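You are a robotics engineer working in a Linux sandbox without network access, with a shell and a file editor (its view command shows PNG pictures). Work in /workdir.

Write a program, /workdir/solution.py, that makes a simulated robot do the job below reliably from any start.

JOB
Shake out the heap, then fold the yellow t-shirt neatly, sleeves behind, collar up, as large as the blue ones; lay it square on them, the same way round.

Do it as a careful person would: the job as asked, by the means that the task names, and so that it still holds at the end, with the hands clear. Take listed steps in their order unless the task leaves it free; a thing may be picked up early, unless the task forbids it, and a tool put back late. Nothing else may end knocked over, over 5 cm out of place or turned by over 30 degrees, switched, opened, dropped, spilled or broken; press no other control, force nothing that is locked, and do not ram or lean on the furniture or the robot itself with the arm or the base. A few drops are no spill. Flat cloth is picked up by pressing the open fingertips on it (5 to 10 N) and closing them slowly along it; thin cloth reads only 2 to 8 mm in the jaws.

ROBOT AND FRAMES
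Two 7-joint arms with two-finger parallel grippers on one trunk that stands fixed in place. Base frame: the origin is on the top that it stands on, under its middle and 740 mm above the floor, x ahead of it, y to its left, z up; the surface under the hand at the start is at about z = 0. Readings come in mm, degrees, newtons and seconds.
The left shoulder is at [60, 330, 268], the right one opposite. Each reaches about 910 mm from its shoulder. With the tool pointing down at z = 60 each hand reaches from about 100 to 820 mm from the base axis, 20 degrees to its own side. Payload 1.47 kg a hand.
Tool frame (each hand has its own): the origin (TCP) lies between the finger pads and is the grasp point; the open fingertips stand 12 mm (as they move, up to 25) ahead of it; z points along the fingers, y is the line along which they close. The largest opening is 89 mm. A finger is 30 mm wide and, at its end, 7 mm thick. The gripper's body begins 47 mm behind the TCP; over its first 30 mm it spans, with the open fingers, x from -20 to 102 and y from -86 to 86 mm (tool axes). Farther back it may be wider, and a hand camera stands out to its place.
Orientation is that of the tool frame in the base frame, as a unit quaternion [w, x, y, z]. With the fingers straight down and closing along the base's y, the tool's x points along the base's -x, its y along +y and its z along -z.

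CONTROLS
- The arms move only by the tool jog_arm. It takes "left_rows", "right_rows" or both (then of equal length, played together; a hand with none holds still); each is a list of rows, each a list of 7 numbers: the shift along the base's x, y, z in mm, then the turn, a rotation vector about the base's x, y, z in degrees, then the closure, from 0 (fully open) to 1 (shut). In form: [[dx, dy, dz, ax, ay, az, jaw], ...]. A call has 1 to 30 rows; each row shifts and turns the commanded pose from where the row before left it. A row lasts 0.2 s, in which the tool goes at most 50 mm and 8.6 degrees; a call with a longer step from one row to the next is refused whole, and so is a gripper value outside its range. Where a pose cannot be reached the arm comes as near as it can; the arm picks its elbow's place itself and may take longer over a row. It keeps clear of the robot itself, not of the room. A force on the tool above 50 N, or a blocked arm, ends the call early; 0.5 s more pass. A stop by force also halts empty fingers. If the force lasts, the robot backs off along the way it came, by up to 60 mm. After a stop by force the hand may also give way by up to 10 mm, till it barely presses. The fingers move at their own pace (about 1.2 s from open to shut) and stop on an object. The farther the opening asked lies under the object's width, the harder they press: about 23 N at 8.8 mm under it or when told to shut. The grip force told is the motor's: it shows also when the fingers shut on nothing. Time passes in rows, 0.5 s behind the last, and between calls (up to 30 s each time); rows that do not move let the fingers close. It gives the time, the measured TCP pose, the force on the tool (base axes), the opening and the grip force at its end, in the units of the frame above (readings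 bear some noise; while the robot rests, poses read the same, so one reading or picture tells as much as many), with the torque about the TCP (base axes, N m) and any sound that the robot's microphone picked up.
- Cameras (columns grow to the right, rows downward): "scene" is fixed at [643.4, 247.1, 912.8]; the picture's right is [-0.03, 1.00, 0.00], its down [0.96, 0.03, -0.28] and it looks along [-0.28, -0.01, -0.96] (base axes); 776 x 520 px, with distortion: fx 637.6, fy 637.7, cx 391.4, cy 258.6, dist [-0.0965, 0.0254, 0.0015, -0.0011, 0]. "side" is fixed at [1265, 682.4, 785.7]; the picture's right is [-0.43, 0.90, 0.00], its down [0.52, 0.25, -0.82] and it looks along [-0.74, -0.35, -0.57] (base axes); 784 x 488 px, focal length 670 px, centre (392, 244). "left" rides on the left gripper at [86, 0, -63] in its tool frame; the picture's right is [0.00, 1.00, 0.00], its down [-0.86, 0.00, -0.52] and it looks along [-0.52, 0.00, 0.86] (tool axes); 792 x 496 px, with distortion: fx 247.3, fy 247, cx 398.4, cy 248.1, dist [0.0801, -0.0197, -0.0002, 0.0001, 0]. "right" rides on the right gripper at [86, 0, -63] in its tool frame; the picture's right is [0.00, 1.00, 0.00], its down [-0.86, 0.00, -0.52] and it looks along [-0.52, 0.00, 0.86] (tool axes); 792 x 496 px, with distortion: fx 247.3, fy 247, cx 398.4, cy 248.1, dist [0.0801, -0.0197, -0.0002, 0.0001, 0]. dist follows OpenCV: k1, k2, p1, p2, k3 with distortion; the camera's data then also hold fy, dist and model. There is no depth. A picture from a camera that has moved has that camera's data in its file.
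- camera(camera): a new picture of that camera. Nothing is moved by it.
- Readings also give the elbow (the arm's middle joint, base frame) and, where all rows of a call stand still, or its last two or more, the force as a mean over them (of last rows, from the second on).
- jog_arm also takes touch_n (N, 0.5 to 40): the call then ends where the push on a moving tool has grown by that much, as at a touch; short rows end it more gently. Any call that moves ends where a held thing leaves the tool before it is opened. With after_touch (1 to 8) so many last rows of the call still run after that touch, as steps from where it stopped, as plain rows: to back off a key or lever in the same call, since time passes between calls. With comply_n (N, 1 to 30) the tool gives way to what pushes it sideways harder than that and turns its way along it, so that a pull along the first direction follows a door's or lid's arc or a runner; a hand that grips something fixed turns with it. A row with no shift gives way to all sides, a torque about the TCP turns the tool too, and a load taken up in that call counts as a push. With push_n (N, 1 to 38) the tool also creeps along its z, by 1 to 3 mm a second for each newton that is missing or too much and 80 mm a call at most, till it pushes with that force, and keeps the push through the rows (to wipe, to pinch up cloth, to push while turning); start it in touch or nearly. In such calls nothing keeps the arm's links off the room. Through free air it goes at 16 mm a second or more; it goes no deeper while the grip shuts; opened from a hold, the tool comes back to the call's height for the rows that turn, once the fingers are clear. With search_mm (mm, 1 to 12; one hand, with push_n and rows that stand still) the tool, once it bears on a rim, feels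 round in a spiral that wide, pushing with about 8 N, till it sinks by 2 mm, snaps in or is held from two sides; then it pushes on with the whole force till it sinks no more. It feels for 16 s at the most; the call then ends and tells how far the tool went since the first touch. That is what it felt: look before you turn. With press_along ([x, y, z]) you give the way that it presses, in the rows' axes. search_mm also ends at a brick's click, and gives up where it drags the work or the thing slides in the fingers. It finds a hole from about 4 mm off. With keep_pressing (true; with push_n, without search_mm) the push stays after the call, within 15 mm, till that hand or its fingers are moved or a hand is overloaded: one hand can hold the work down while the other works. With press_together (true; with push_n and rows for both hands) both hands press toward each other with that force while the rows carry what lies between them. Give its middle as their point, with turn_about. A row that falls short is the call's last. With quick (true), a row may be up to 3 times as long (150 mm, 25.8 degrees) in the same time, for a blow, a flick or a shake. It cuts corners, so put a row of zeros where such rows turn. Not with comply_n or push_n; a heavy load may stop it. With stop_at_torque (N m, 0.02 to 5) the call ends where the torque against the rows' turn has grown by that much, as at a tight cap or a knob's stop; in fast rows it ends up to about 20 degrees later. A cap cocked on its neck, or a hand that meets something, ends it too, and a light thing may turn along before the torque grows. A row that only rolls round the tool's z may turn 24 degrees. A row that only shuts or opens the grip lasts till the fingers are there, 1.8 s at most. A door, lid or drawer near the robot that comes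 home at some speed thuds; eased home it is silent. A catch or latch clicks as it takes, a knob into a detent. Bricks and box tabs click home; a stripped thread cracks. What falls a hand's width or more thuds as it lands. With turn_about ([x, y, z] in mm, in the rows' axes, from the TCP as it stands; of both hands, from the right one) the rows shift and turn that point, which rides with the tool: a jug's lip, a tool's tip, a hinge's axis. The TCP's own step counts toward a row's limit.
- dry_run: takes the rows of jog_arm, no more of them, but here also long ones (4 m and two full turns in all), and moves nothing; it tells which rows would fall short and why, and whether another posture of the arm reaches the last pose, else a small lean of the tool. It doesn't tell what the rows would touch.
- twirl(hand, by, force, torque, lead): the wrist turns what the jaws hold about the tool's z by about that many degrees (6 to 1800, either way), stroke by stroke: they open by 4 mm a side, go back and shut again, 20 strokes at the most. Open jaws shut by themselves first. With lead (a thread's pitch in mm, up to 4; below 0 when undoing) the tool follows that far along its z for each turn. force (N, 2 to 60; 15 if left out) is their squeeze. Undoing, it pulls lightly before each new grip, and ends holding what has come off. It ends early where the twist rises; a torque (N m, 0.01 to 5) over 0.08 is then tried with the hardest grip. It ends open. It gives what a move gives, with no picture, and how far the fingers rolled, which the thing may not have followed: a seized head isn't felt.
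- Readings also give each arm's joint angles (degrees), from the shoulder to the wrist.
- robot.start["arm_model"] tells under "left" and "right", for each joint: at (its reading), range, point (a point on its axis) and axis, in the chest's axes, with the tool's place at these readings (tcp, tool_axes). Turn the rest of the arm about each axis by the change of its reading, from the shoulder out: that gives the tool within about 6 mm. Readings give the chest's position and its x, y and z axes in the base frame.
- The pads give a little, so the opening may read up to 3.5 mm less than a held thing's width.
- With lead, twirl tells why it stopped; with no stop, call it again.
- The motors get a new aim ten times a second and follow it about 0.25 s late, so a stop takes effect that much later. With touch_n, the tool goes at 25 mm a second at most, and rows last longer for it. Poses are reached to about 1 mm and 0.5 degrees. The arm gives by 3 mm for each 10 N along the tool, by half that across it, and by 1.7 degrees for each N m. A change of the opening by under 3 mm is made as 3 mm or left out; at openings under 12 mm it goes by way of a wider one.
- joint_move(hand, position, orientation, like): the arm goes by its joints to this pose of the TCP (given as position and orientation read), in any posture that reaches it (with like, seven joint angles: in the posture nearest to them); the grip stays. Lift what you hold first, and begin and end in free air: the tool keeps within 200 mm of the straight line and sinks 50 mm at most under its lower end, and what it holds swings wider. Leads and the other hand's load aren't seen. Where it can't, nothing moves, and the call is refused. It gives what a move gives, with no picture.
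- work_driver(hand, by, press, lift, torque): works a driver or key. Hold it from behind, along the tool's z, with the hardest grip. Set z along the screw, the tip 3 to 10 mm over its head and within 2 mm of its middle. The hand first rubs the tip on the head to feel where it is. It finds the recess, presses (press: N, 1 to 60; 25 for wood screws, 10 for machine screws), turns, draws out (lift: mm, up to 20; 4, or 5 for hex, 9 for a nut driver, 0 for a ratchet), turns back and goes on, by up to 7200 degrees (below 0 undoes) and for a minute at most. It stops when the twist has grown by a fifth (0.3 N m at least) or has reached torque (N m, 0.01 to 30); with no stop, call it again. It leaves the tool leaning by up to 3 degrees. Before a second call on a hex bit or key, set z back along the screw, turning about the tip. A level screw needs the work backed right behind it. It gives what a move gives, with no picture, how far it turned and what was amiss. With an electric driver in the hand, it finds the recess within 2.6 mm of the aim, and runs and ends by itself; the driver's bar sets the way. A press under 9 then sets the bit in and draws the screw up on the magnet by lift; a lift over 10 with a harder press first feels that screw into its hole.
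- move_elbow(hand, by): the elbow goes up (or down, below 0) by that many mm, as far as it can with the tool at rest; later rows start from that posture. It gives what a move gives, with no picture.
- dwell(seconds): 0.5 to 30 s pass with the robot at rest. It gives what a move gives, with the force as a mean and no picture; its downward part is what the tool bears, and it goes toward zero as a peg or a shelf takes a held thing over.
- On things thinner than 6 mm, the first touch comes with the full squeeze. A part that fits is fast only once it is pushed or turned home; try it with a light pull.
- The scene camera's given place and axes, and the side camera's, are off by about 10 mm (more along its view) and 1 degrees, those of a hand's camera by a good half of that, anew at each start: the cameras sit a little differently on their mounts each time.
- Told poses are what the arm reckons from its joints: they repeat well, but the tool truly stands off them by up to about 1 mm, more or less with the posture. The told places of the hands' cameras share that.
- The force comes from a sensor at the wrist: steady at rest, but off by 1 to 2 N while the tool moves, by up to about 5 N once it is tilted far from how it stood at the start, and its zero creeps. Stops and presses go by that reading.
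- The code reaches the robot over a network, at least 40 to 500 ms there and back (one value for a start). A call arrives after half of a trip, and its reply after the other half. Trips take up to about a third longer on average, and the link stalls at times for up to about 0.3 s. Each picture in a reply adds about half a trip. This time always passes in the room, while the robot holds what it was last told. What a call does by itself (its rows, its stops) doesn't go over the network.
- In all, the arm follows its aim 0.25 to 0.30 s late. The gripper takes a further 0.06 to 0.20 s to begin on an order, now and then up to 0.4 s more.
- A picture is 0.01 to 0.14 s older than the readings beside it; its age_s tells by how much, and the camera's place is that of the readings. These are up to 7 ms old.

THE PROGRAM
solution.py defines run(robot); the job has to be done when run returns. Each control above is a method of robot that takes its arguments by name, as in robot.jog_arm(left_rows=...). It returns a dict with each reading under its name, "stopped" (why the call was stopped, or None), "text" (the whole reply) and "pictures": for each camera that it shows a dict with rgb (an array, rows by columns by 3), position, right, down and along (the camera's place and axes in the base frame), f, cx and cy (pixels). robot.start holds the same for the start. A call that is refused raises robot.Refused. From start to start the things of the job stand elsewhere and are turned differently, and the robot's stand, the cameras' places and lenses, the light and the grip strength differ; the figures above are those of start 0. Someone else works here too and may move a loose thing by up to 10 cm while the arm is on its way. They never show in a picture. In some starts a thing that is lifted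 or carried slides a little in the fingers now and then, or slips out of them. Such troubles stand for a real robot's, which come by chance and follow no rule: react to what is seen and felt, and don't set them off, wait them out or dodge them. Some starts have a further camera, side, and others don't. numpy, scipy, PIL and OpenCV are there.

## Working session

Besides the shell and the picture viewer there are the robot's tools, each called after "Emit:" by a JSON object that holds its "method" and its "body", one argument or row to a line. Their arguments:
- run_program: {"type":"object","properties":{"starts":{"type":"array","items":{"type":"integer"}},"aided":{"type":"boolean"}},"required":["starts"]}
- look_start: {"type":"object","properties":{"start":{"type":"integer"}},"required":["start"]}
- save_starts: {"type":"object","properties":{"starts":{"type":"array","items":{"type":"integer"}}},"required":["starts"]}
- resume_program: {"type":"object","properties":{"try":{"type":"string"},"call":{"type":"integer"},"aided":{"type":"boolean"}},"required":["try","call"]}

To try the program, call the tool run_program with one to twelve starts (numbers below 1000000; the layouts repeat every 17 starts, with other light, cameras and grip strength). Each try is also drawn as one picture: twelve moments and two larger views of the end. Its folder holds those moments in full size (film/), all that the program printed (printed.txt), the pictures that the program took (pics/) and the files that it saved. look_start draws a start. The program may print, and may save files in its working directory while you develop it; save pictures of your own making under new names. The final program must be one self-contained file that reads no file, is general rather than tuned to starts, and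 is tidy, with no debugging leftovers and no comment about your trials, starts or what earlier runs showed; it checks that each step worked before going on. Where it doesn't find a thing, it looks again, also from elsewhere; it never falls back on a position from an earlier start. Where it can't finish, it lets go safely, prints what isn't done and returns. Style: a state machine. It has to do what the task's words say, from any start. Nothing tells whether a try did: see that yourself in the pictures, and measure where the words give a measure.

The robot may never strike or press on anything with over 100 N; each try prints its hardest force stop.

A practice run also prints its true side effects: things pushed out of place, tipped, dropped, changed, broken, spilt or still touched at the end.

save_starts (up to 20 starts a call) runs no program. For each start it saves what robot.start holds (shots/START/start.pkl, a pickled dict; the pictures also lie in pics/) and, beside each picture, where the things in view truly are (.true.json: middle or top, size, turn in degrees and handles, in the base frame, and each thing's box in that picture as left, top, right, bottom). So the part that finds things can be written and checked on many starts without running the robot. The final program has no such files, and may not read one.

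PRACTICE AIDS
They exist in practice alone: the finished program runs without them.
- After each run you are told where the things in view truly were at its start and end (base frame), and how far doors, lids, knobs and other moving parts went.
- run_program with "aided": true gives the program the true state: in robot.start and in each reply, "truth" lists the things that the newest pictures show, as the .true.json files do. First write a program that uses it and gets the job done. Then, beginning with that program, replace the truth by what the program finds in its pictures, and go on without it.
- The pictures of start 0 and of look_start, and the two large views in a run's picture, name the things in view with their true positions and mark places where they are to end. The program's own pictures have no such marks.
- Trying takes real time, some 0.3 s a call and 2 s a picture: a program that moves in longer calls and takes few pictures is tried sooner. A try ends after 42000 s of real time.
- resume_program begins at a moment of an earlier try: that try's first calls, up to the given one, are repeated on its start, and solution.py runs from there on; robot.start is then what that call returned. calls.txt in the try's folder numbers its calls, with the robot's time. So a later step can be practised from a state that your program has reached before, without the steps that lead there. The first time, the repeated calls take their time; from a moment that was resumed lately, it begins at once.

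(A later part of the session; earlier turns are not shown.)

View /tmp/m.png

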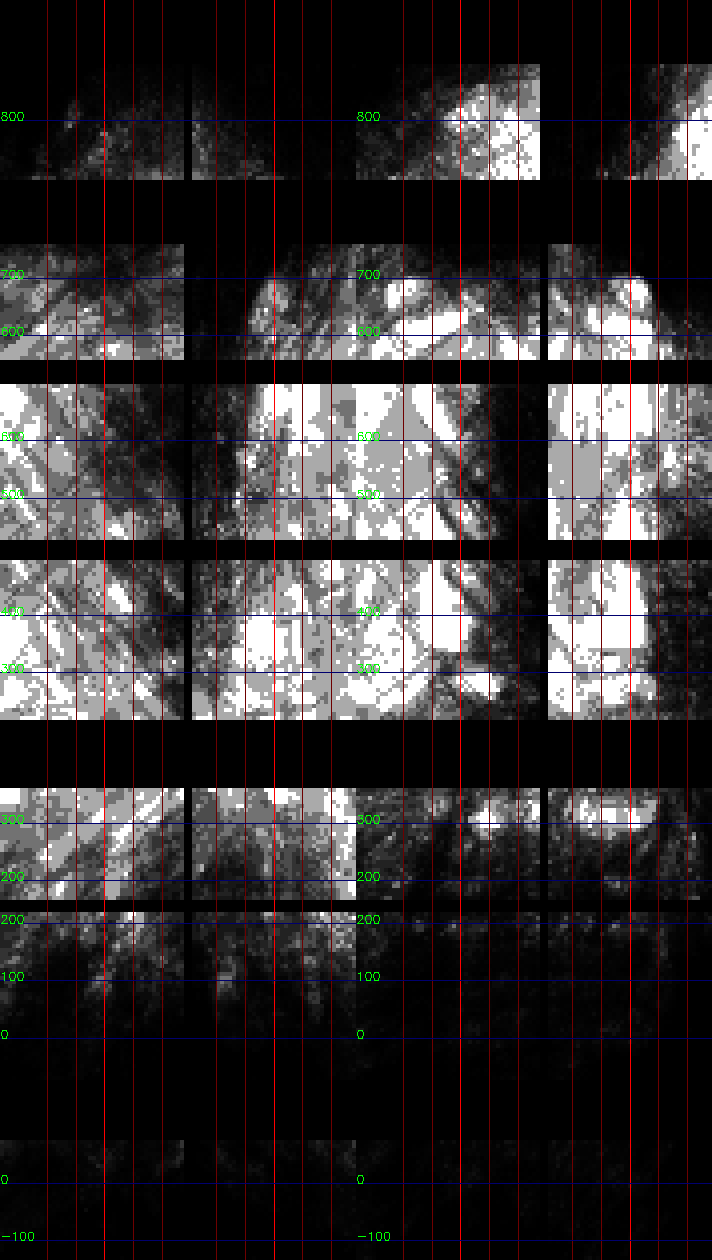

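```bash
cd /workdir; cat > /tmp/t.py <<'E'
import sys; sys.path.insert(0,'/workdir/dev')
from core import *
from mont import mont
B=[(-1,0,0,-230,50),(-1,0,0,-150,46),(0,0,0,-70,46),(0,0,15,0,50),
(1,0,75,0,52),(1,0,80,65,50),(1,0,65,135,52),(1,0,0,155,48),
(2,10,0,225,48),(2,52,-10,293,50),
(3,52,-80,293,48),(3,15,-80,345,48),(3,-25,-60,390,48),(3,-25,0,400,47),
(4,-25,0,470,44),(4,-25,-50,555,40),(4,-25,-55,635,42),
(5,-25,0,635,45),(5,-101,0,625,48),(5,-101,0,700,46)]
T=[(0,0,-130,50),(0,0,-85,48),(0,55,-50,32),(0,-55,-50,32),(86,0,-63,22),(-45,0,-90,25)]
def sph(a,q,m):
    R0,t0=a.chain(np.zeros(7)); R,t=a.chain(q); out=[]
    for l,x,y,z,r in B:
        p=a.pt[0]+[x,y*m,z]
        if l>=0: p=R[0,l]@(R0[0,l].T@(p-t0[0,l]))+t[0,l]
        out.append((p,r,l))
    p,Rt,_,_=a.fk(q)
    for x,y,z,r in T: out.append((p[0]+Rt[0]@[x,y,z],r,6))
    return out
def draw(c,arm,st):
    im=c.rgb[...,::-1].copy()
    for h in HANDS:
        for p,r,l in sph(arm[h],np.radians(st[h+'_joint angles']),-1 if h=='left' else 1):
            uv=c.project(p); d=(p-c.pos)@c.R[2]
            if d>100: cv2.circle(im,uv.astype(int),int(r*c.K[0,0]/d),[(0,0,255),(0,200,0),(255,0,0)][l%3],1)
    return im
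ims=[]
for i,cn in [(14,'scene'),(15,'scene'),(13,'side'),(14,'side')]:
    s=pickle.load(open(f'shots/{i}/start.pkl','rb')); arm={h:Arm(s['arm_model'][h],np.array(s['chest position'])) for h in HANDS}
    ims.append(draw(Cam(s['pictures'][cn]),arm,s))
mont(ims,2,'/tmp/m.jpg',780)
E
python3 /tmp/t.py
```

```text
(no output)
```

View /tmp/m.jpg

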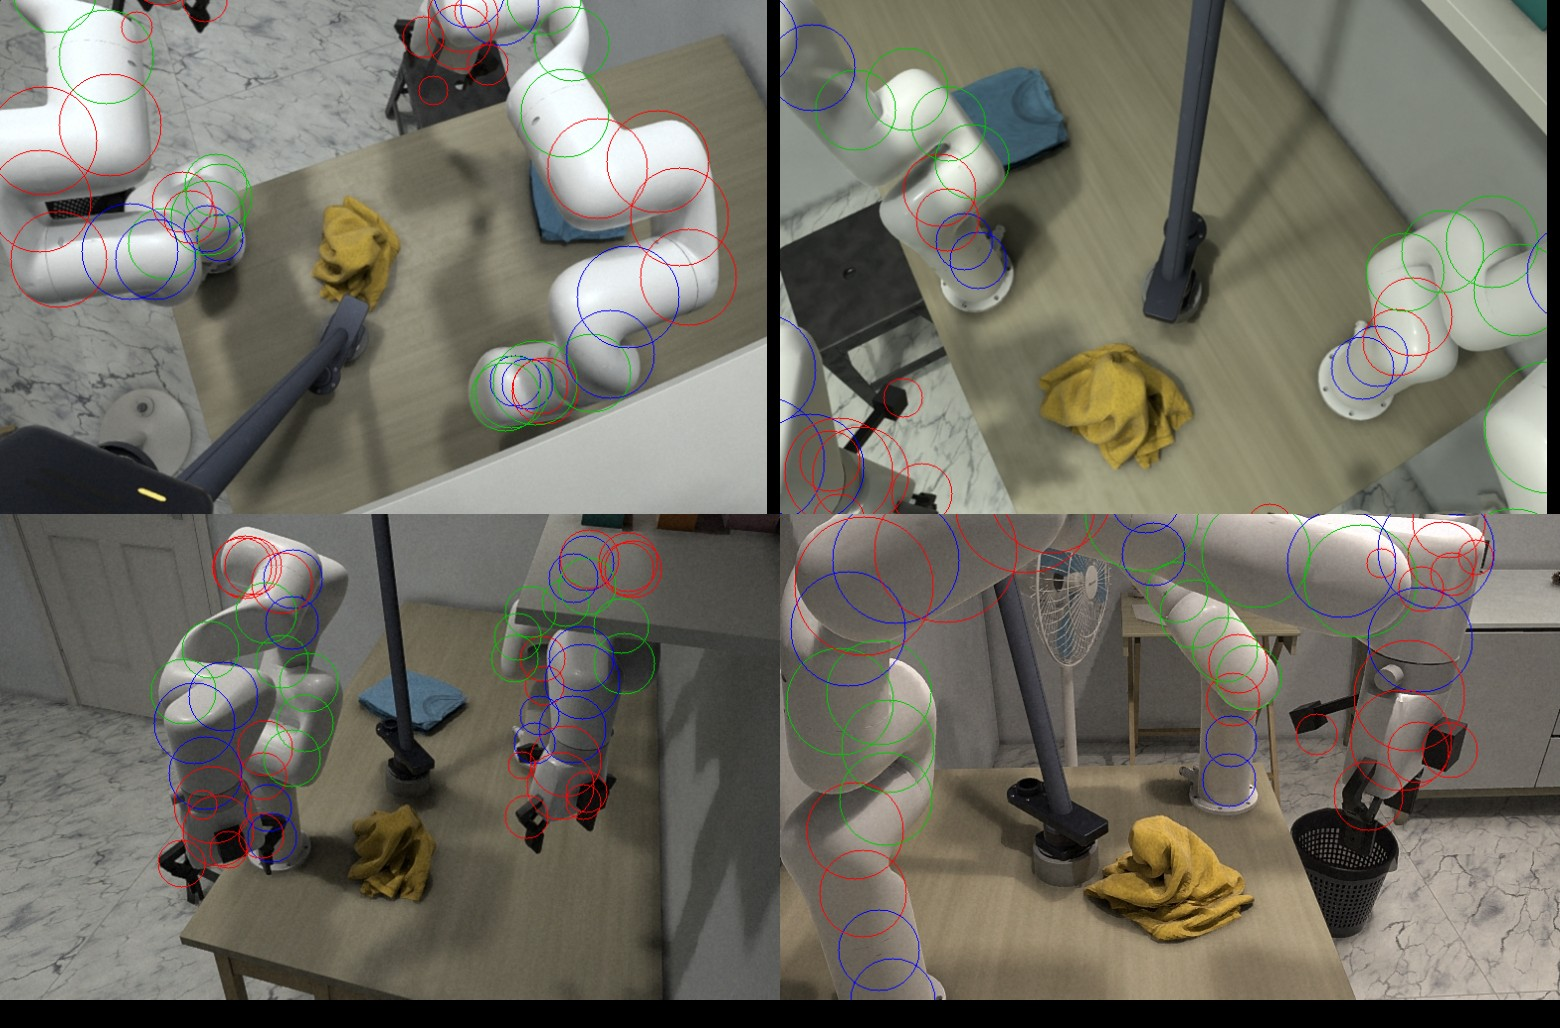

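```bash
mkdir -p /workdir/src; cd /workdir; cat > src/a_geom.py <<'E'
import time

import cv2
import numpy as np
from scipy import ndimage as ndi
from scipy.optimize import least_squares
from scipy.spatial.transform import Rotation

HANDS = ("left", "right")
UP = np.array([0.0, 0.0, 1.0])


class Trouble(Exception):
    """A step did not work; the state machine looks again and goes on from what it sees."""


# ---------------------------------------------------------------- geometry

def other(hand):
    return "left" if hand == "right" else "right"


def norm(v):
    return np.linalg.norm(v, axis=-1)


def unit(v):
    v = np.asarray(v, float)
    return v / np.maximum(norm(v), 1e-9)[..., None]


def heading(degrees):
    """The level unit vector at this angle from the base's x."""
    a = np.radians(degrees)
    return np.stack([np.cos(a), np.sin(a), 0 * a], -1)


def bearing(v):
    return np.degrees(np.arctan2(v[..., 1], v[..., 0]))


def wrap(degrees):
    return (degrees + 180) % 360 - 180


def at_height(p, z):
    return np.array([p[0], p[1], z], float)


def spin(rotvec):
    """Rotation matrices of rotation vectors (radians)."""
    rotvec = np.asarray(rotvec, float)
    return Rotation.from_rotvec(rotvec.reshape(-1, 3)).as_matrix().reshape(rotvec.shape + (3,))


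def turn_between(a, b):
    """The rotation vectors that take frames a to frames b."""
    m = b @ np.swapaxes(a, -1, -2)
    return Rotation.from_matrix(m.reshape(-1, 3, 3)).as_rotvec().reshape(m.shape[:-1])


def tool_down(yaw, lean=0.0, toward=0.0):
    """Fingers down with the tool's x at this yaw, then leant so that they point toward a bearing."""
    x = heading(yaw)
    frame = np.stack([x, np.cross(-UP, x), 0 * x - UP], -1)
    return spin(np.radians(lean)[..., None] * np.cross(-UP, heading(toward))) @ frame


def segment_distance(p, a, b):
    a, b = np.asarray(a, float), np.asarray(b, float)
    t = np.clip((p - a) @ (b - a) / max((b - a) @ (b - a), 1e-9), 0, 1)
    return norm(p - a - t[..., None] * (b - a))


class View:
    """A picture with its camera's data."""

    def __init__(self, picture):
        self.rgb = picture["rgb"]
        self.position = np.array(picture["position"], float)
        self.axes = np.array([picture["right"], picture["down"], picture["along"]], float)
        self.lens = np.array([[picture["f"], 0, picture["cx"]],
                              [0, picture.get("fy", picture["f"]), picture["cy"]], [0, 0, 1.0]])
        self.dist = np.array(picture.get("dist", np.zeros(5)), float)

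    def pixels(self, local):
        """Pixels of points given in the camera's axes; far outside the picture where not in view."""
        z = np.maximum(local[..., 2], 1e-3)
        x, y = local[..., 0] / z, local[..., 1] / z
        r2 = np.minimum(x * x + y * y, 100)
        (fx, _, cx), (_, fy, cy) = self.lens[:2]
        k1, k2, p1, p2, k3 = self.dist
        gain = 1 + r2 * (k1 + r2 * (k2 + r2 * k3))
        u = fx * (x * gain + 2 * p1 * x * y + p2 * (r2 + 2 * x * x)) + cx
        v = fy * (y * gain + p1 * (r2 + 2 * y * y) + 2 * p2 * x * y) + cy
        ahead = (local[..., 2] > 1) & (r2 < 1.1 * (cx * cx + cy * cy) / fx ** 2 + 0.1)
        return np.where(ahead[..., None], np.stack([u, v], -1), -999).astype(np.float32)

    def project(self, points):
        return self.pixels((points - self.position) @ self.axes.T)

    def rays(self, pixels):
        flat = cv2.undistortPoints(np.asarray(pixels, float).reshape(-1, 1, 2), self.lens, self.dist)[:, 0]
        return unit(np.c_[flat, np.ones(len(flat))] @ self.axes)

    def on_plane(self, pixels, z):
        rays = self.rays(pixels)
        return self.position + rays * ((z - self.position[2]) / np.minimum(rays[:, 2], -1e-3))[:, None]
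E
cat > src/b_arm.py <<'E'


# ---------------------------------------------------------------- the arms and the room

# Spheres round the right arm standing upright: link, place from the shoulder, radius. The left is its mirror image.
LINK_SPHERES = np.array([
    (0, 0, 0, -225, 54), (0, 0, 0, -150, 46), (0, 0, 0, -70, 46), (0, 0, 15, 0, 50),
    (1, 0, 75, 0, 52), (1, 0, 80, 65, 50), (1, 0, 65, 135, 52), (1, 0, 0, 155, 48),
    (2, 10, 0, 225, 48), (2, 52, 15, 293, 48), (2, 52, -30, 293, 48),
    (3, 52, -80, 293, 48), (3, 15, -80, 345, 48), (3, -25, -60, 390, 48), (3, -25, 0, 400, 47),
    (4, -25, 0, 470, 44), (4, -25, -50, 555, 40), (4, -25, -55, 635, 42),
    (5, -25, 0, 635, 45), (5, -101, 0, 625, 48), (5, -101, 0, 700, 46)], float)
# Spheres round the gripper and its camera, in tool axes.
TOOL_SPHERES = np.array([(0, 0, -130, 52), (0, 0, -85, 48), (0, 52, -48, 30), (0, -52, -48, 30),
                         (86, 0, -63, 24), (-45, 0, -90, 25), (0, 0, -10, 22)], float)
RADII = np.r_[LINK_SPHERES[:, 4], TOOL_SPHERES[:, 3]]
SHOULDER, WRIST, GRIPPER = 8, 17, len(LINK_SPHERES)   # where these parts end or begin among the spheres
POLE = [((0, 0, 0), (0, 0, 60), 50), ((45, 0, 100), (-100, 0, 100), 32),
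        ((-5, 0, 120), (-160, 0, 780), 24), ((-110, -25, 825), (-110, 25, 825), 75)]
TABLE_LENGTH, TABLE_DEPTH = 1430.0, 810.0
SHELF_DEPTH, SHELF_HEIGHT = 300.0, 678.0


class Arm:
    """Kinematics of one arm, for many postures at once (radians)."""

    def __init__(self, model, chest, mirrored):
        self.at = np.radians(model["at"])
        self.limits = np.radians(model["range"])
        self.points = np.array(model["point"]) + chest
        self.axes = unit(model["axis"])
        self.base = at_height(self.points[0], 0)
        self.tcp = np.array(model["tcp"]) + chest
        self.tool = Rotation.from_matrix(np.array(model["tool_axes"]).T).as_matrix()
        self.cross = np.array([np.cross(np.eye(3), a) for a in self.axes])
        self.cross2 = self.cross @ self.cross
        turns, shifts = self.chain(np.zeros((1, 7)))
        link = LINK_SPHERES[:, 0].astype(int)
        upright = self.points[0] + LINK_SPHERES[:, 1:4] * [1, -1 if mirrored else 1, 1]
        self.link = np.r_[link, np.full(len(TOOL_SPHERES), 6)]
        self.centres = np.r_[np.einsum("sab,sa->sb", turns[0, link], upright - shifts[0, link]),
                             self.tcp + TOOL_SPHERES[:, :3] @ self.tool.T]

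    def chain(self, q):
        d = (q - self.at)[..., None, None]
        turns = np.eye(3) + np.sin(d) * self.cross + (1 - np.cos(d)) * self.cross2
        shifts = self.points[..., None] - turns @ self.points[..., None]
        for j in range(1, 7):
            shifts[:, j] = shifts[:, j - 1] + turns[:, j - 1] @ shifts[:, j]
            turns[:, j] = turns[:, j - 1] @ turns[:, j]
        return turns, shifts[..., 0]

    def pose(self, q):
        turns, shifts = self.chain(q)
        return turns[:, 6] @ self.tcp + shifts[:, 6], turns[:, 6] @ self.tool

    def spheres(self, q):
        turns, shifts = self.chain(q)
        return np.einsum("nsab,sb->nsa", turns[:, self.link], self.centres) + shifts[:, self.link]

    def follow(self, q, position, frame, steps):
        """Go toward tool poses with the least joint motion, as the arm's controller does. Also gives the miss."""
        for _ in range(steps):
            turns, shifts = self.chain(q)
            tcp = turns[:, 6] @ self.tcp + shifts[:, 6]
            axes = (turns @ self.axes[..., None])[..., 0]
            levers = tcp[:, None] - (turns @ self.points[..., None])[..., 0] - shifts
            jacobian = np.concatenate([np.cross(axes, levers), 200 * axes], 2)
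            m = frame @ np.swapaxes(turns[:, 6] @ self.tool, 1, 2)
            twist = np.stack([m[:, 2, 1] - m[:, 1, 2], m[:, 0, 2] - m[:, 2, 0], m[:, 1, 0] - m[:, 0, 1]], 1) / 2
            angle = np.arctan2(norm(twist), (np.einsum("nii->n", m) - 1) / 2)
            error = np.c_[position - tcp, 200 * unit(twist) * angle[:, None]]
            gram = np.swapaxes(jacobian, 1, 2) @ jacobian + 30 * np.eye(6)
            dq = (jacobian @ np.linalg.solve(gram, error[..., None]))[..., 0]
            dq *= np.minimum(1, 0.5 / np.maximum(np.abs(dq).max(1), 1e-9))[:, None]
            q = np.clip(q + dq, self.limits[:, 0], self.limits[:, 1])
        return q, norm(error)

    def postures(self, position, frame, rng, swivel=0.35):
        """An elbow-up posture for each tool pose, with the elbow swung out at random. Also gives the miss."""
        wrist = position - 247 * frame[:, :, 2] - self.points[0]
        around = np.arctan2(wrist[:, 1], wrist[:, 0])
        reach = np.clip(norm(wrist) - 50, 120, 620)
        hand = self.axes[0, 2]
        q = np.zeros((len(position), 7))
        q[:, 2] = swivel * rng.normal(size=len(q))
        q[:, 0] = hand * around - 0.7 * q[:, 2]
        q[:, 3] = 0.4 + np.arccos((reach ** 2 - 298 ** 2 - 351 ** 2) / (2 * 298 * 351))
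        q[:, 1] = np.arctan2(norm(wrist[:, :2]), wrist[:, 2]) - 0.5 * q[:, 3]
        q[:, 5] = np.pi - q[:, 1] - q[:, 3]
        twist = turn_between(self.pose(q)[1], frame)
        q[:, 6] = -hand * twist[:, 2]
        return self.follow(np.clip(q, self.limits[:, 0], self.limits[:, 1]), position, frame, 14)


class Room:
    """The table, with a wall and shelves along one side, a wall at one end and a fan off the other."""

    def __init__(self, angle, end, wall):
        self.axes = np.array([heading(angle), heading(angle + 90), UP])   # to the free end, to the wall, up
        self.end, self.wall = end, wall
        self.pile = None

    def on_table(self, points):
        """How far inside the table's outline the points lie."""
        u, v = points @ self.axes[0] - self.end, points @ self.axes[1] - self.wall
        return np.minimum(np.minimum(-u, u + TABLE_LENGTH), np.minimum(-v, v + TABLE_DEPTH))

    def from_walls(self, points):
        return np.minimum(self.wall - points @ self.axes[1], points @ self.axes[0] - self.end + TABLE_LENGTH)

    def gaps(self, centres):
        """The gap between each sphere of an arm and the nearest fixed thing."""
        u, v, z = np.moveaxis(centres @ self.axes.T - [self.end, self.wall, 0], -1, 0)
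        beside, below = np.maximum(-SHELF_DEPTH - v, 0), np.maximum(SHELF_HEIGHT - z, 0)
        shelf = np.sqrt(beside ** 2 + below ** 2 + np.maximum(u - 10, 0) ** 2)
        along = np.maximum(np.minimum(np.abs(u + 215), np.abs(u + TABLE_LENGTH - 215)) - 25, 0)
        bracket = np.sqrt(along ** 2 + np.maximum(-255 - v, 0) ** 2 + np.maximum(SHELF_HEIGHT - 25 - z, 0) ** 2)
        fan = np.sqrt((u - 470) ** 2 + (v + 420) ** 2 + (z - 250) ** 2) - 260
        gap = np.minimum.reduce([shelf, bracket, fan, -v, u + TABLE_LENGTH])
        for a, b, radius in POLE:
            gap = np.minimum(gap, segment_distance(centres, a, b) - radius)
        floor = np.hypot(z, np.minimum(self.on_table(centres), 0))
        if self.pile is not None:
            floor = np.minimum(floor, np.hypot(z - self.pile.height, np.maximum(self.pile.outside(centres), 0)))
        gap[..., SHOULDER:-1] = np.minimum(gap, floor + 12)[..., SHOULDER:-1]
        return gap - RADII


def sphere_gaps(a, a_radii, b, b_radii):
    """For each sphere of a, the gap to the nearest of b."""
    squares = (a * a).sum(-1)[..., None] + (b * b).sum(-1)[..., None, :] - 2 * a @ np.swapaxes(b, -1, -2)
    return (np.sqrt(np.maximum(squares, 0)) - b_radii).min(-1) - a_radii


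class Planner:
    """Finds postures and paths that keep the arms off the room, the pole and each other."""

    def __init__(self, arms, room):
        self.arms, self.room = arms, room
        self.rng = np.random.default_rng(0)

    def clearance(self, hand, q, others=None):
        """The least gap in each posture; others are the other arm's spheres."""
        centres = self.arms[hand].spheres(q)
        gap = self.room.gaps(centres)[:, 4:].min(1)
        own = sphere_gaps(centres[:, WRIST:], RADII[WRIST:], centres[:, :SHOULDER + 1], RADII[:SHOULDER + 1])
        gap = np.minimum(gap, own.min(1) + 5)
        if others is not None:
            gap = np.minimum(gap, sphere_gaps(centres, RADII, others, RADII).min(1))
        return gap

    def strain(self, hand, q, miss, others=None):
        """Under 1 for a posture with room to spare, over 10 for one that will not do."""
        limits = self.arms[hand].limits
        spare = np.degrees(np.minimum(q - limits[:, 0], limits[:, 1] - q)).min(1)
        gap = self.clearance(hand, q, others)
        return (np.maximum(40 - gap, 0) / 9) ** 2 + (np.maximum(10 - spare, 0) / 2.5) ** 2 + np.maximum(miss - 3, 0)

    def roll(self, hand, q, positions, frames, others=None):
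        """Follow key poses (paths, keys, ...) from postures q. Gives the worst strain and the postures at the keys."""
        arm = self.arms[hand]
        worst = np.zeros(len(q))
        visited = [q]
        for k in range(1, positions.shape[1]):
            shift, turn = positions[:, k] - positions[:, k - 1], turn_between(frames[:, k - 1], frames[:, k])
            parts = int(np.clip(max(np.median(norm(shift)) / 70, np.median(norm(turn)) / 0.3), 0, 7)) + 1
            for t in np.arange(1, parts + 1) / parts:
                q, miss = arm.follow(q, positions[:, k - 1] + t * shift, spin(t * turn) @ frames[:, k - 1], 3)
                near = others if others is None or others.ndim == 2 else others[k - 1] + t * (others[k] - others[k - 1])
                worst = np.maximum(worst, self.strain(hand, q, miss, near))
            visited.append(q)
        return worst, np.stack(visited, 1)

    def easy_frames(self, hand, positions, yaws):
        """Tool frames for these points: down, but leant outward where the point is high or far."""
        away = positions - self.arms[hand].base
        radius, z = norm(away[..., :2]), positions[..., 2]
        lean = np.clip((z - 200) * 0.22, 0, 75) * np.clip((radius - 220) / 250, 0, 1)
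        lean = np.maximum(lean, np.clip((np.hypot(radius, 0.5 * z) - 660) * 0.27, 0, 70))
        return tool_down(yaws, lean, bearing(away))

    def rough_cost(self, hand, positions, yaws):
        """The strain of many paths (paths, keys, 3), judged by their key points alone."""
        flat = positions.reshape(-1, 3)
        q, miss = self.arms[hand].postures(flat, self.easy_frames(hand, flat, yaws.ravel()), self.rng, 0)
        return self.strain(hand, q, miss).reshape(positions.shape[:2]).max(1)

    def shape(self, hand, keys, start=None, others=None, rounds=7, count=72):
        """Choose the tool's frames along a path, within what each key allows, and the posture to begin in."""
        arm = self.arms[hand]
        positions = np.array([key.position for key in keys])
        yaws = np.array([key.yaw for key in keys])
        loose = np.array([[key.roll, key.pitch, key.swing] for key in keys])
        easy = self.easy_frames(hand, positions, yaws)
        wanted = np.array([key.frame() for key in keys])
        mean = np.einsum("kab,ka->kb", tool_down(yaws), np.degrees(turn_between(wanted, easy)))
        mean = np.clip(mean, -loose, loose)
        spread = np.minimum(loose, 50) * 0.5
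        best = None
        for attempt in range(rounds):
            drift = self.rng.normal(size=(count, 1, 3)) * 0.7 + self.rng.normal(size=(count, len(keys), 3)) * 0.6
            drift[:8] = 0
            offsets = np.clip(mean + spread * drift, -loose, loose)
            if best is not None:
                offsets[0] = best[3]
            axes = np.radians(offsets[..., None, :]) * tool_down(yaws)
            frames = spin(axes[..., 2]) @ spin(axes[..., 0] + axes[..., 1]) @ wanted
            if start is not None:
                q, miss = np.tile(start, (count, 1)), np.zeros(count)
                frames[:, 0] = arm.pose(start[None])[1]
            elif best is None:
                q, miss = arm.postures(np.tile(positions[0], (count, 1)), frames[:, 0], self.rng, 0.5)
            else:
                q = best[2][0] + 0.25 * self.rng.normal(size=(count, 7)) * (np.arange(count) > 0)[:, None]
                q, miss = arm.follow(q, positions[0], frames[:, 0], 7)
            worst, visited = self.roll(hand, q, np.tile(positions, (count, 1, 1)), frames, others)
            worst += np.maximum(miss - 3, 0)
            cost = (worst + 1.5 * ((offsets / np.maximum(loose, 1)) ** 2).mean(1).sum(1)
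                    + 0.25 * np.abs(np.diff(visited, axis=1)).max(2).sum(1) + 0.3 * np.abs(visited[:, 0, 2]))
            order = np.argsort(cost)
            best = worst[order[0]], frames[order[0]], visited[order[0]], offsets[order[0]], cost[order[0]]
            mean = offsets[order[:8]].mean(0)
            spread = 0.5 * spread + 0.6 * offsets[order[:8]].std(0)
            if (attempt >= 2 and best[0] < 0.7) or (attempt >= 2 and best[0] > 400 / attempt):
                break
        return Course(hand, keys, best[1], best[2], best[0], best[4])

    def route(self, hand, start, goal, others, floor):
        """Postures that lead from start to goal by straight joint moves, the TCP staying above floor."""
        arm = self.arms[hand]
        ends = np.array([start, goal])
        least = min(self.clearance(hand, ends, others).min() - 3, 22)
        floor = min(floor, arm.pose(ends)[0][:, 2].min() - 15)

        def free(a, b):
            q = (a[:, None] + np.linspace(0, 1, 22)[:, None] * (b - a)[:, None]).reshape(-1, 7)
            ok = (self.clearance(hand, q, others) > least) & (arm.pose(q)[0][:, 2] > floor)
            return ok.reshape(len(a), -1).all(1)

        if free(ends[:1], ends[1:])[0]:
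            return [goal]
        trees = [[[start]], [[goal]]]
        for attempt in range(14):
            mix = self.rng.uniform(-0.1, 1.1, size=(150, 7))
            via = start + mix * (goal - start) + self.rng.normal(size=(150, 7)) * (0.2 + 0.06 * attempt)
            via = np.clip(via, arm.limits[:, 0] + 0.1, arm.limits[:, 1] - 0.1)
            via = via[self.clearance(hand, via, others) > least]
            if not len(via):
                continue
            links = []
            for tree in trees:
                tips = np.array([branch[-1] for branch in tree])
                nearest = np.abs(via[:, None] - tips).max(2).argmin(1)
                links.append((nearest, free(tips[nearest], via)))
            both = np.flatnonzero(links[0][1] & links[1][1])
            if len(both):
                paths = [trees[0][links[0][0][i]] + [via[i]] + trees[1][links[1][0][i]][::-1] for i in both]
                return min(paths, key=lambda path: np.abs(np.diff(path, axis=0)).max(1).sum())[1:]
            for tree, (nearest, ok) in zip(trees, links):
                tree += [tree[nearest[i]] + [via[i]] for i in np.flatnonzero(ok)[:25]]
        return None


class Key:
    """A key point of a hand's path. The tool points down at a yaw, leant about its x (roll) and its y (pitch).
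    The planner may add as much roll, pitch and yaw (swing) as given, in degrees."""

    def __init__(self, position, yaw, roll=0, pitch=0, swing=0, lean=(0, 0)):
        self.position, self.yaw = np.array(position, float), float(yaw)
        self.roll, self.pitch, self.swing, self.lean = roll, pitch, swing, lean

    def frame(self):
        return tool_down(self.yaw, *self.lean)


class Course:
    """A planned path: its keys with the tool's frame and the arm's posture at each."""

    def __init__(self, hand, keys, frames, postures, strain, cost):
        self.hand, self.frames, self.postures, self.strain, self.cost = hand, frames, postures, strain, cost
        self.positions = np.array([key.position for key in keys])
        self.ok = strain < 10
E
cat > dev/lib.py <<'E'
import glob,pickle,json,sys
exec(compile(''.join(open(f).read() for f in sorted(glob.glob('/workdir/src/[a-z]_*.py'))),'/tmp/all_src.py','exec'))
open('/tmp/all_src.py','w').write(''.join(open(f).read() for f in sorted(glob.glob('/workdir/src/[a-z]_*.py'))))
np.set_printoptions(precision=1,suppress=True,linewidth=160)
ROOMS={**{i:(45,1032,430) for i in(0,1,8,11)},**{i:(-45,530,545) for i in(3,4,5,12,13,16)},**{i:(-45,622,545) for i in(2,6,7,10)},9:(-45,718,555),14:(135,290,425),15:(45,430,418)}
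def start(i): return pickle.load(open(f'/workdir/shots/{i}/start.pkl','rb'))
def arms_of(s): return {h:Arm(s['arm_model'][h],np.array(s['chest position']),h=='left') for h in HANDS}
def loadview(f):
    p=json.load(open(f.replace('.png','.json'))); p['rgb']=cv2.imread(f)[...,::-1].copy(); return View(p)
def recs(f):
    with open(f,'rb') as fh:
        while True:
            try: yield pickle.load(fh)
            except EOFError: return
E
cat > /tmp/t.py <<'E'
import sys; sys.path.insert(0,'/workdir/dev')
from lib import *
for i in range(34):
    s=start(i); P=Planner(arms_of(s),Room(*ROOMS[i%17]))
    print(i,[P.clearance(h,np.radians(s[h+'_joint angles'])[None]).round() for h in HANDS],end=' ')
s=start(1); P=Planner(arms_of(s),Room(*ROOMS[1])); print()
print(P.clearance('left',np.radians([[-41.7, -2.9, 29.7, 101.7, 1.6, 81.0, 168.0]])))
s=start(2); P=Planner(arms_of(s),Room(*ROOMS[2])); T=lambda u,v,z: np.array([u,v,z])@P.room.axes
for h in HANDS:
  for ks in ([Key(T(300,50,120),10,0,20),Key(T(300,50,25),10,0,20),Key(T(330,0,300),10,60,60,90),Key(T(480,-200,640),10,90,90,120),Key(T(480,100,330),10,70,70,120),Key(T(480,400,40),10,30,30,120)],
  [Key(T(300,400,120),10,0,20),Key(T(300,400,25),10,0,20),Key(T(350,350,300),10,60,60,40),Key(T(500,450,500),10,90,90,40),Key(T(250,450,270),10,70,70,40),Key(T(0,450,40),10,30,30,40)]):
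    t=time.time(); c=P.shape(h,ks); print(h,c.strain,c.cost,time.time()-t); print(np.c_[np.degrees(c.postures),c.frames[:,:,2]*10])
    t=time.time(); r=P.route(h,np.radians(s[h+'_joint angles']),c.postures[0],P.arms[other(h)].spheres(np.radians(s[other(h)+'_joint angles'])[None])[0],110); print(r and len(r),time.time()-t)
E
python3 /tmp/t.py
```

```text
0 [array([18.]), array([158.])] 1 [array([8.]), array([152.])] 2 [array([47.]), array([145.])] 3 [array([23.]), array([181.])] 4 [array([60.]), array([150.])] 5 [array([62.]), array([131.])] 6 [array([10.]), array([131.])] 7 [array([36.]), array([194.])] 8 [array([11.]), array([173.])] 9 [array([52.]), array([223.])] 10 [array([47.]), array([195.])] 11 [array([12.]), array([157.])] 12 [array([28.]), array([155.])] 13 [array([45.]), array([156.])] 14 [array([137.]), array([91.])] 15 [array([24.]), array([224.])] 16 [array([49.]), array([89.])] 17 [array([12.]), array([172.])] 18 [array([18.]), array([155.])] 19 [array([56.]), array([211.])] 20 [array([29.]), array([148.])] 21 [array([11.]), array([118.])] 22 [array([28.]), array([119.])] 23 [array([52.]), array([212.])] 24 [array([15.]), array([198.])] 25 [array([5.]), array([159.])] 26 [array([31.]), array([172.])] 27 [array([15.]), array([175.])] 28 [array([35.]), array([171.])] 29 [array([56.]), array([168.])] 30 [array([54.]), array([164.])] 31 [array([191.]), array([78.])] 32 [array([6.]), array([220.])] 33 [array([-14.]), array([104.])] 
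[4.4]
left 0.4879702558875758 2.467201208137416 0.16048216819763184
[[ 70.2  20.1  -0.1 109.4  -1.5  50.2  81.    0.2   0.  -10. ]
 [ 78.3  30.1  -5.6 113.2 -15.8  36.5  96.1   2.1   0.4  -9.8]
 [ 85.6  -0.5 -10.7 120.5 -30.4  26.  130.    3.7  -5.1  -7.8]
 [ 75.   48.6  15.1  31.2 -11.2  11.   90.9   1.2  -9.9   0. ]
 [ 90.2  17.  -32.9 103.5 -39.4  15.4 126.3   6.2  -5.   -6. ]
 [ 44.8  42.5 -11.1 100.3 -12.9  11.8  99.7   4.5  -1.3  -8.8]]
1 0.0011415481567382812
left 0.6281681715273083 2.4447863679147575 0.2576274871826172
[[ 50.2  12.3 -18.4 123.   -1.2  40.2  43.2   1.2   0.2  -9.9]
 [ 45.4  25.7 -14.3 121.2   9.5  33.1  34.6   0.3   0.  -10. ]
 [ 74.1  -0.6 -25.2 115.8 -46.   53.6  67.2   6.3   1.5  -7.6]
 [ 68.3  19.  -32.4  88.3 -97.8  45.1 125.7   9.9   1.3   0.4]
 [ 72.6 -15.8 -32.  134.2 -63.   56.4  70.4   6.4   3.   -7.1]
 [ 57.1 -25.5 -50.8 171.5 -74.8  41.8  77.8   2.2   3.3  -9.2]]
1 0.0010628700256347656
right 0.0 1.3951008453377027 0.1609492301940918
[[ 52.7 -36.9 -16.5 166.4  -9.8  53.2  35.8  -0.7  -0.1 -10. ]
 [ 56.9 -13.8 -22.3 170.9  -6.8  26.7  31.5  -0.9  -0.2 -10. ]
 [ 46.9 -52.3 -13.5 143.3  -6.   94.6  46.6  -1.4  -0.1  -9.9]
 [ 43.4 -43.3  -6.5  78.7 -51.2 137.   15.3   2.3  -4.1  -8.8]
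 [ 53.3 -19.  -26.4 116.9 -23.9  93.1  50.8  -0.5  -3.4  -9.4]
 [ 45.   46.5 -23.1  84.7  13.7  53.8  39.6   0.2  -1.   -9.9]]
1 0.0010042190551757812
right 0.0 1.942240612468444 0.13357782363891602
[[ 35.8  26.1   9.  102.1 -10.4  47.   40.5   1.1   0.2  -9.9]
 [ 39.1  34.4   4.9 107.7 -17.2  30.1  47.2   1.8   0.3  -9.8]
 [ 18.4  -8.5  16.4 127.7  28.   28.1  19.7   3.6   4.7  -8.1]
 [ -2.7   5.3  25.8  99.4 -70.2   7.6  85.2   9.2   2.7  -2.9]
 [ 19.3  21.6  41.4  96.2 -50.5  54.9  90.3   5.5   0.5  -8.4]
 [ 47.9  52.4  33.4  85.4 -72.3  45.2 128.1   4.4   2.3  -8.7]]
2 0.1904451847076416
```

```bash
cd /workdir; ls -la . src dev runs; wc -l src/* dev/*.py
```

```text
.:
total 36
drwxr-xr-x  8 agent agent 4096 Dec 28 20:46 .
drwxr-xr-x 22 root  root  4096 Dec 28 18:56 ..
drwxr-xr-x  3 agent agent 4096 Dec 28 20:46 dev
drwxr-xr-x  2 agent agent 4096 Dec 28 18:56 pics
drwxr-xr-x 11 agent agent 4096 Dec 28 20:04 runs
drwxr-xr-x 36 agent agent 4096 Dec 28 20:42 shots
-rw-r--r--  1 agent agent 1805 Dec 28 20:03 solution.py
drwxr-xr-x  2 agent agent 4096 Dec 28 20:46 src
drwxr-xr-x  3 agent agent 4096 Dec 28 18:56 start0

dev:
total 40
drwxr-xr-x 3 agent agent 4096 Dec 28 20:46 .
drwxr-xr-x 8 agent agent 4096 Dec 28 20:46 ..
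drwxr-xr-x 2 agent agent 4096 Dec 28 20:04 __pycache__
-rw-r--r-- 1 agent agent 6942 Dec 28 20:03 core.py
-rw-r--r-- 1 agent agent  942 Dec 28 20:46 lib.py
-rw-r--r-- 1 agent agent  772 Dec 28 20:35 mont.py
-rw-r--r-- 1 agent agent 1414 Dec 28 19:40 ov.py
-rw-r--r-- 1 agent agent 3503 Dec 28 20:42 table.py
-rw-r--r-- 1 agent agent 1192 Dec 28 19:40 top.py

runs:
total 44
drwxr-xr-x 11 agent agent 4096 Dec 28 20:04 .
drwxr-xr-x  8 agent agent 4096 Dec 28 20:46 ..
drwxr-xr-x  4 agent agent 4096 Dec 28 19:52 002_start1
drwxr-xr-x  4 agent agent 4096 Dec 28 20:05 003_start0
drwxr-xr-x  4 agent agent 4096 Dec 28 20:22 003_start10
drwxr-xr-x  4 agent agent 4096 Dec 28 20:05 003_start14
drwxr-xr-x  4 agent agent 4096 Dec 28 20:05 003_start15
drwxr-xr-x  4 agent agent 4096 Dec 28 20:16 003_start2
drwxr-xr-x  4 agent agent 4096 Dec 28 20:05 003_start5
drwxr-xr-x  4 agent agent 4096 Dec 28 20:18 003_start6
drwxr-xr-x  4 agent agent 4096 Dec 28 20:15 003_start9

src:
total 28
drwxr-xr-x 2 agent agent  4096 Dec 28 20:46 .
drwxr-xr-x 8 agent agent  4096 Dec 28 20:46 ..
-rw-r--r-- 1 agent agent  3671 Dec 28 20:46 a_geom.py
-rw-r--r-- 1 agent agent 15638 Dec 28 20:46 b_arm.py
  108 src/a_geom.py
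  283 src/b_arm.py
  121 dev/core.py
   14 dev/lib.py
   12 dev/mont.py
   25 dev/ov.py
   56 dev/table.py
   27 dev/top.py
  646 total
```

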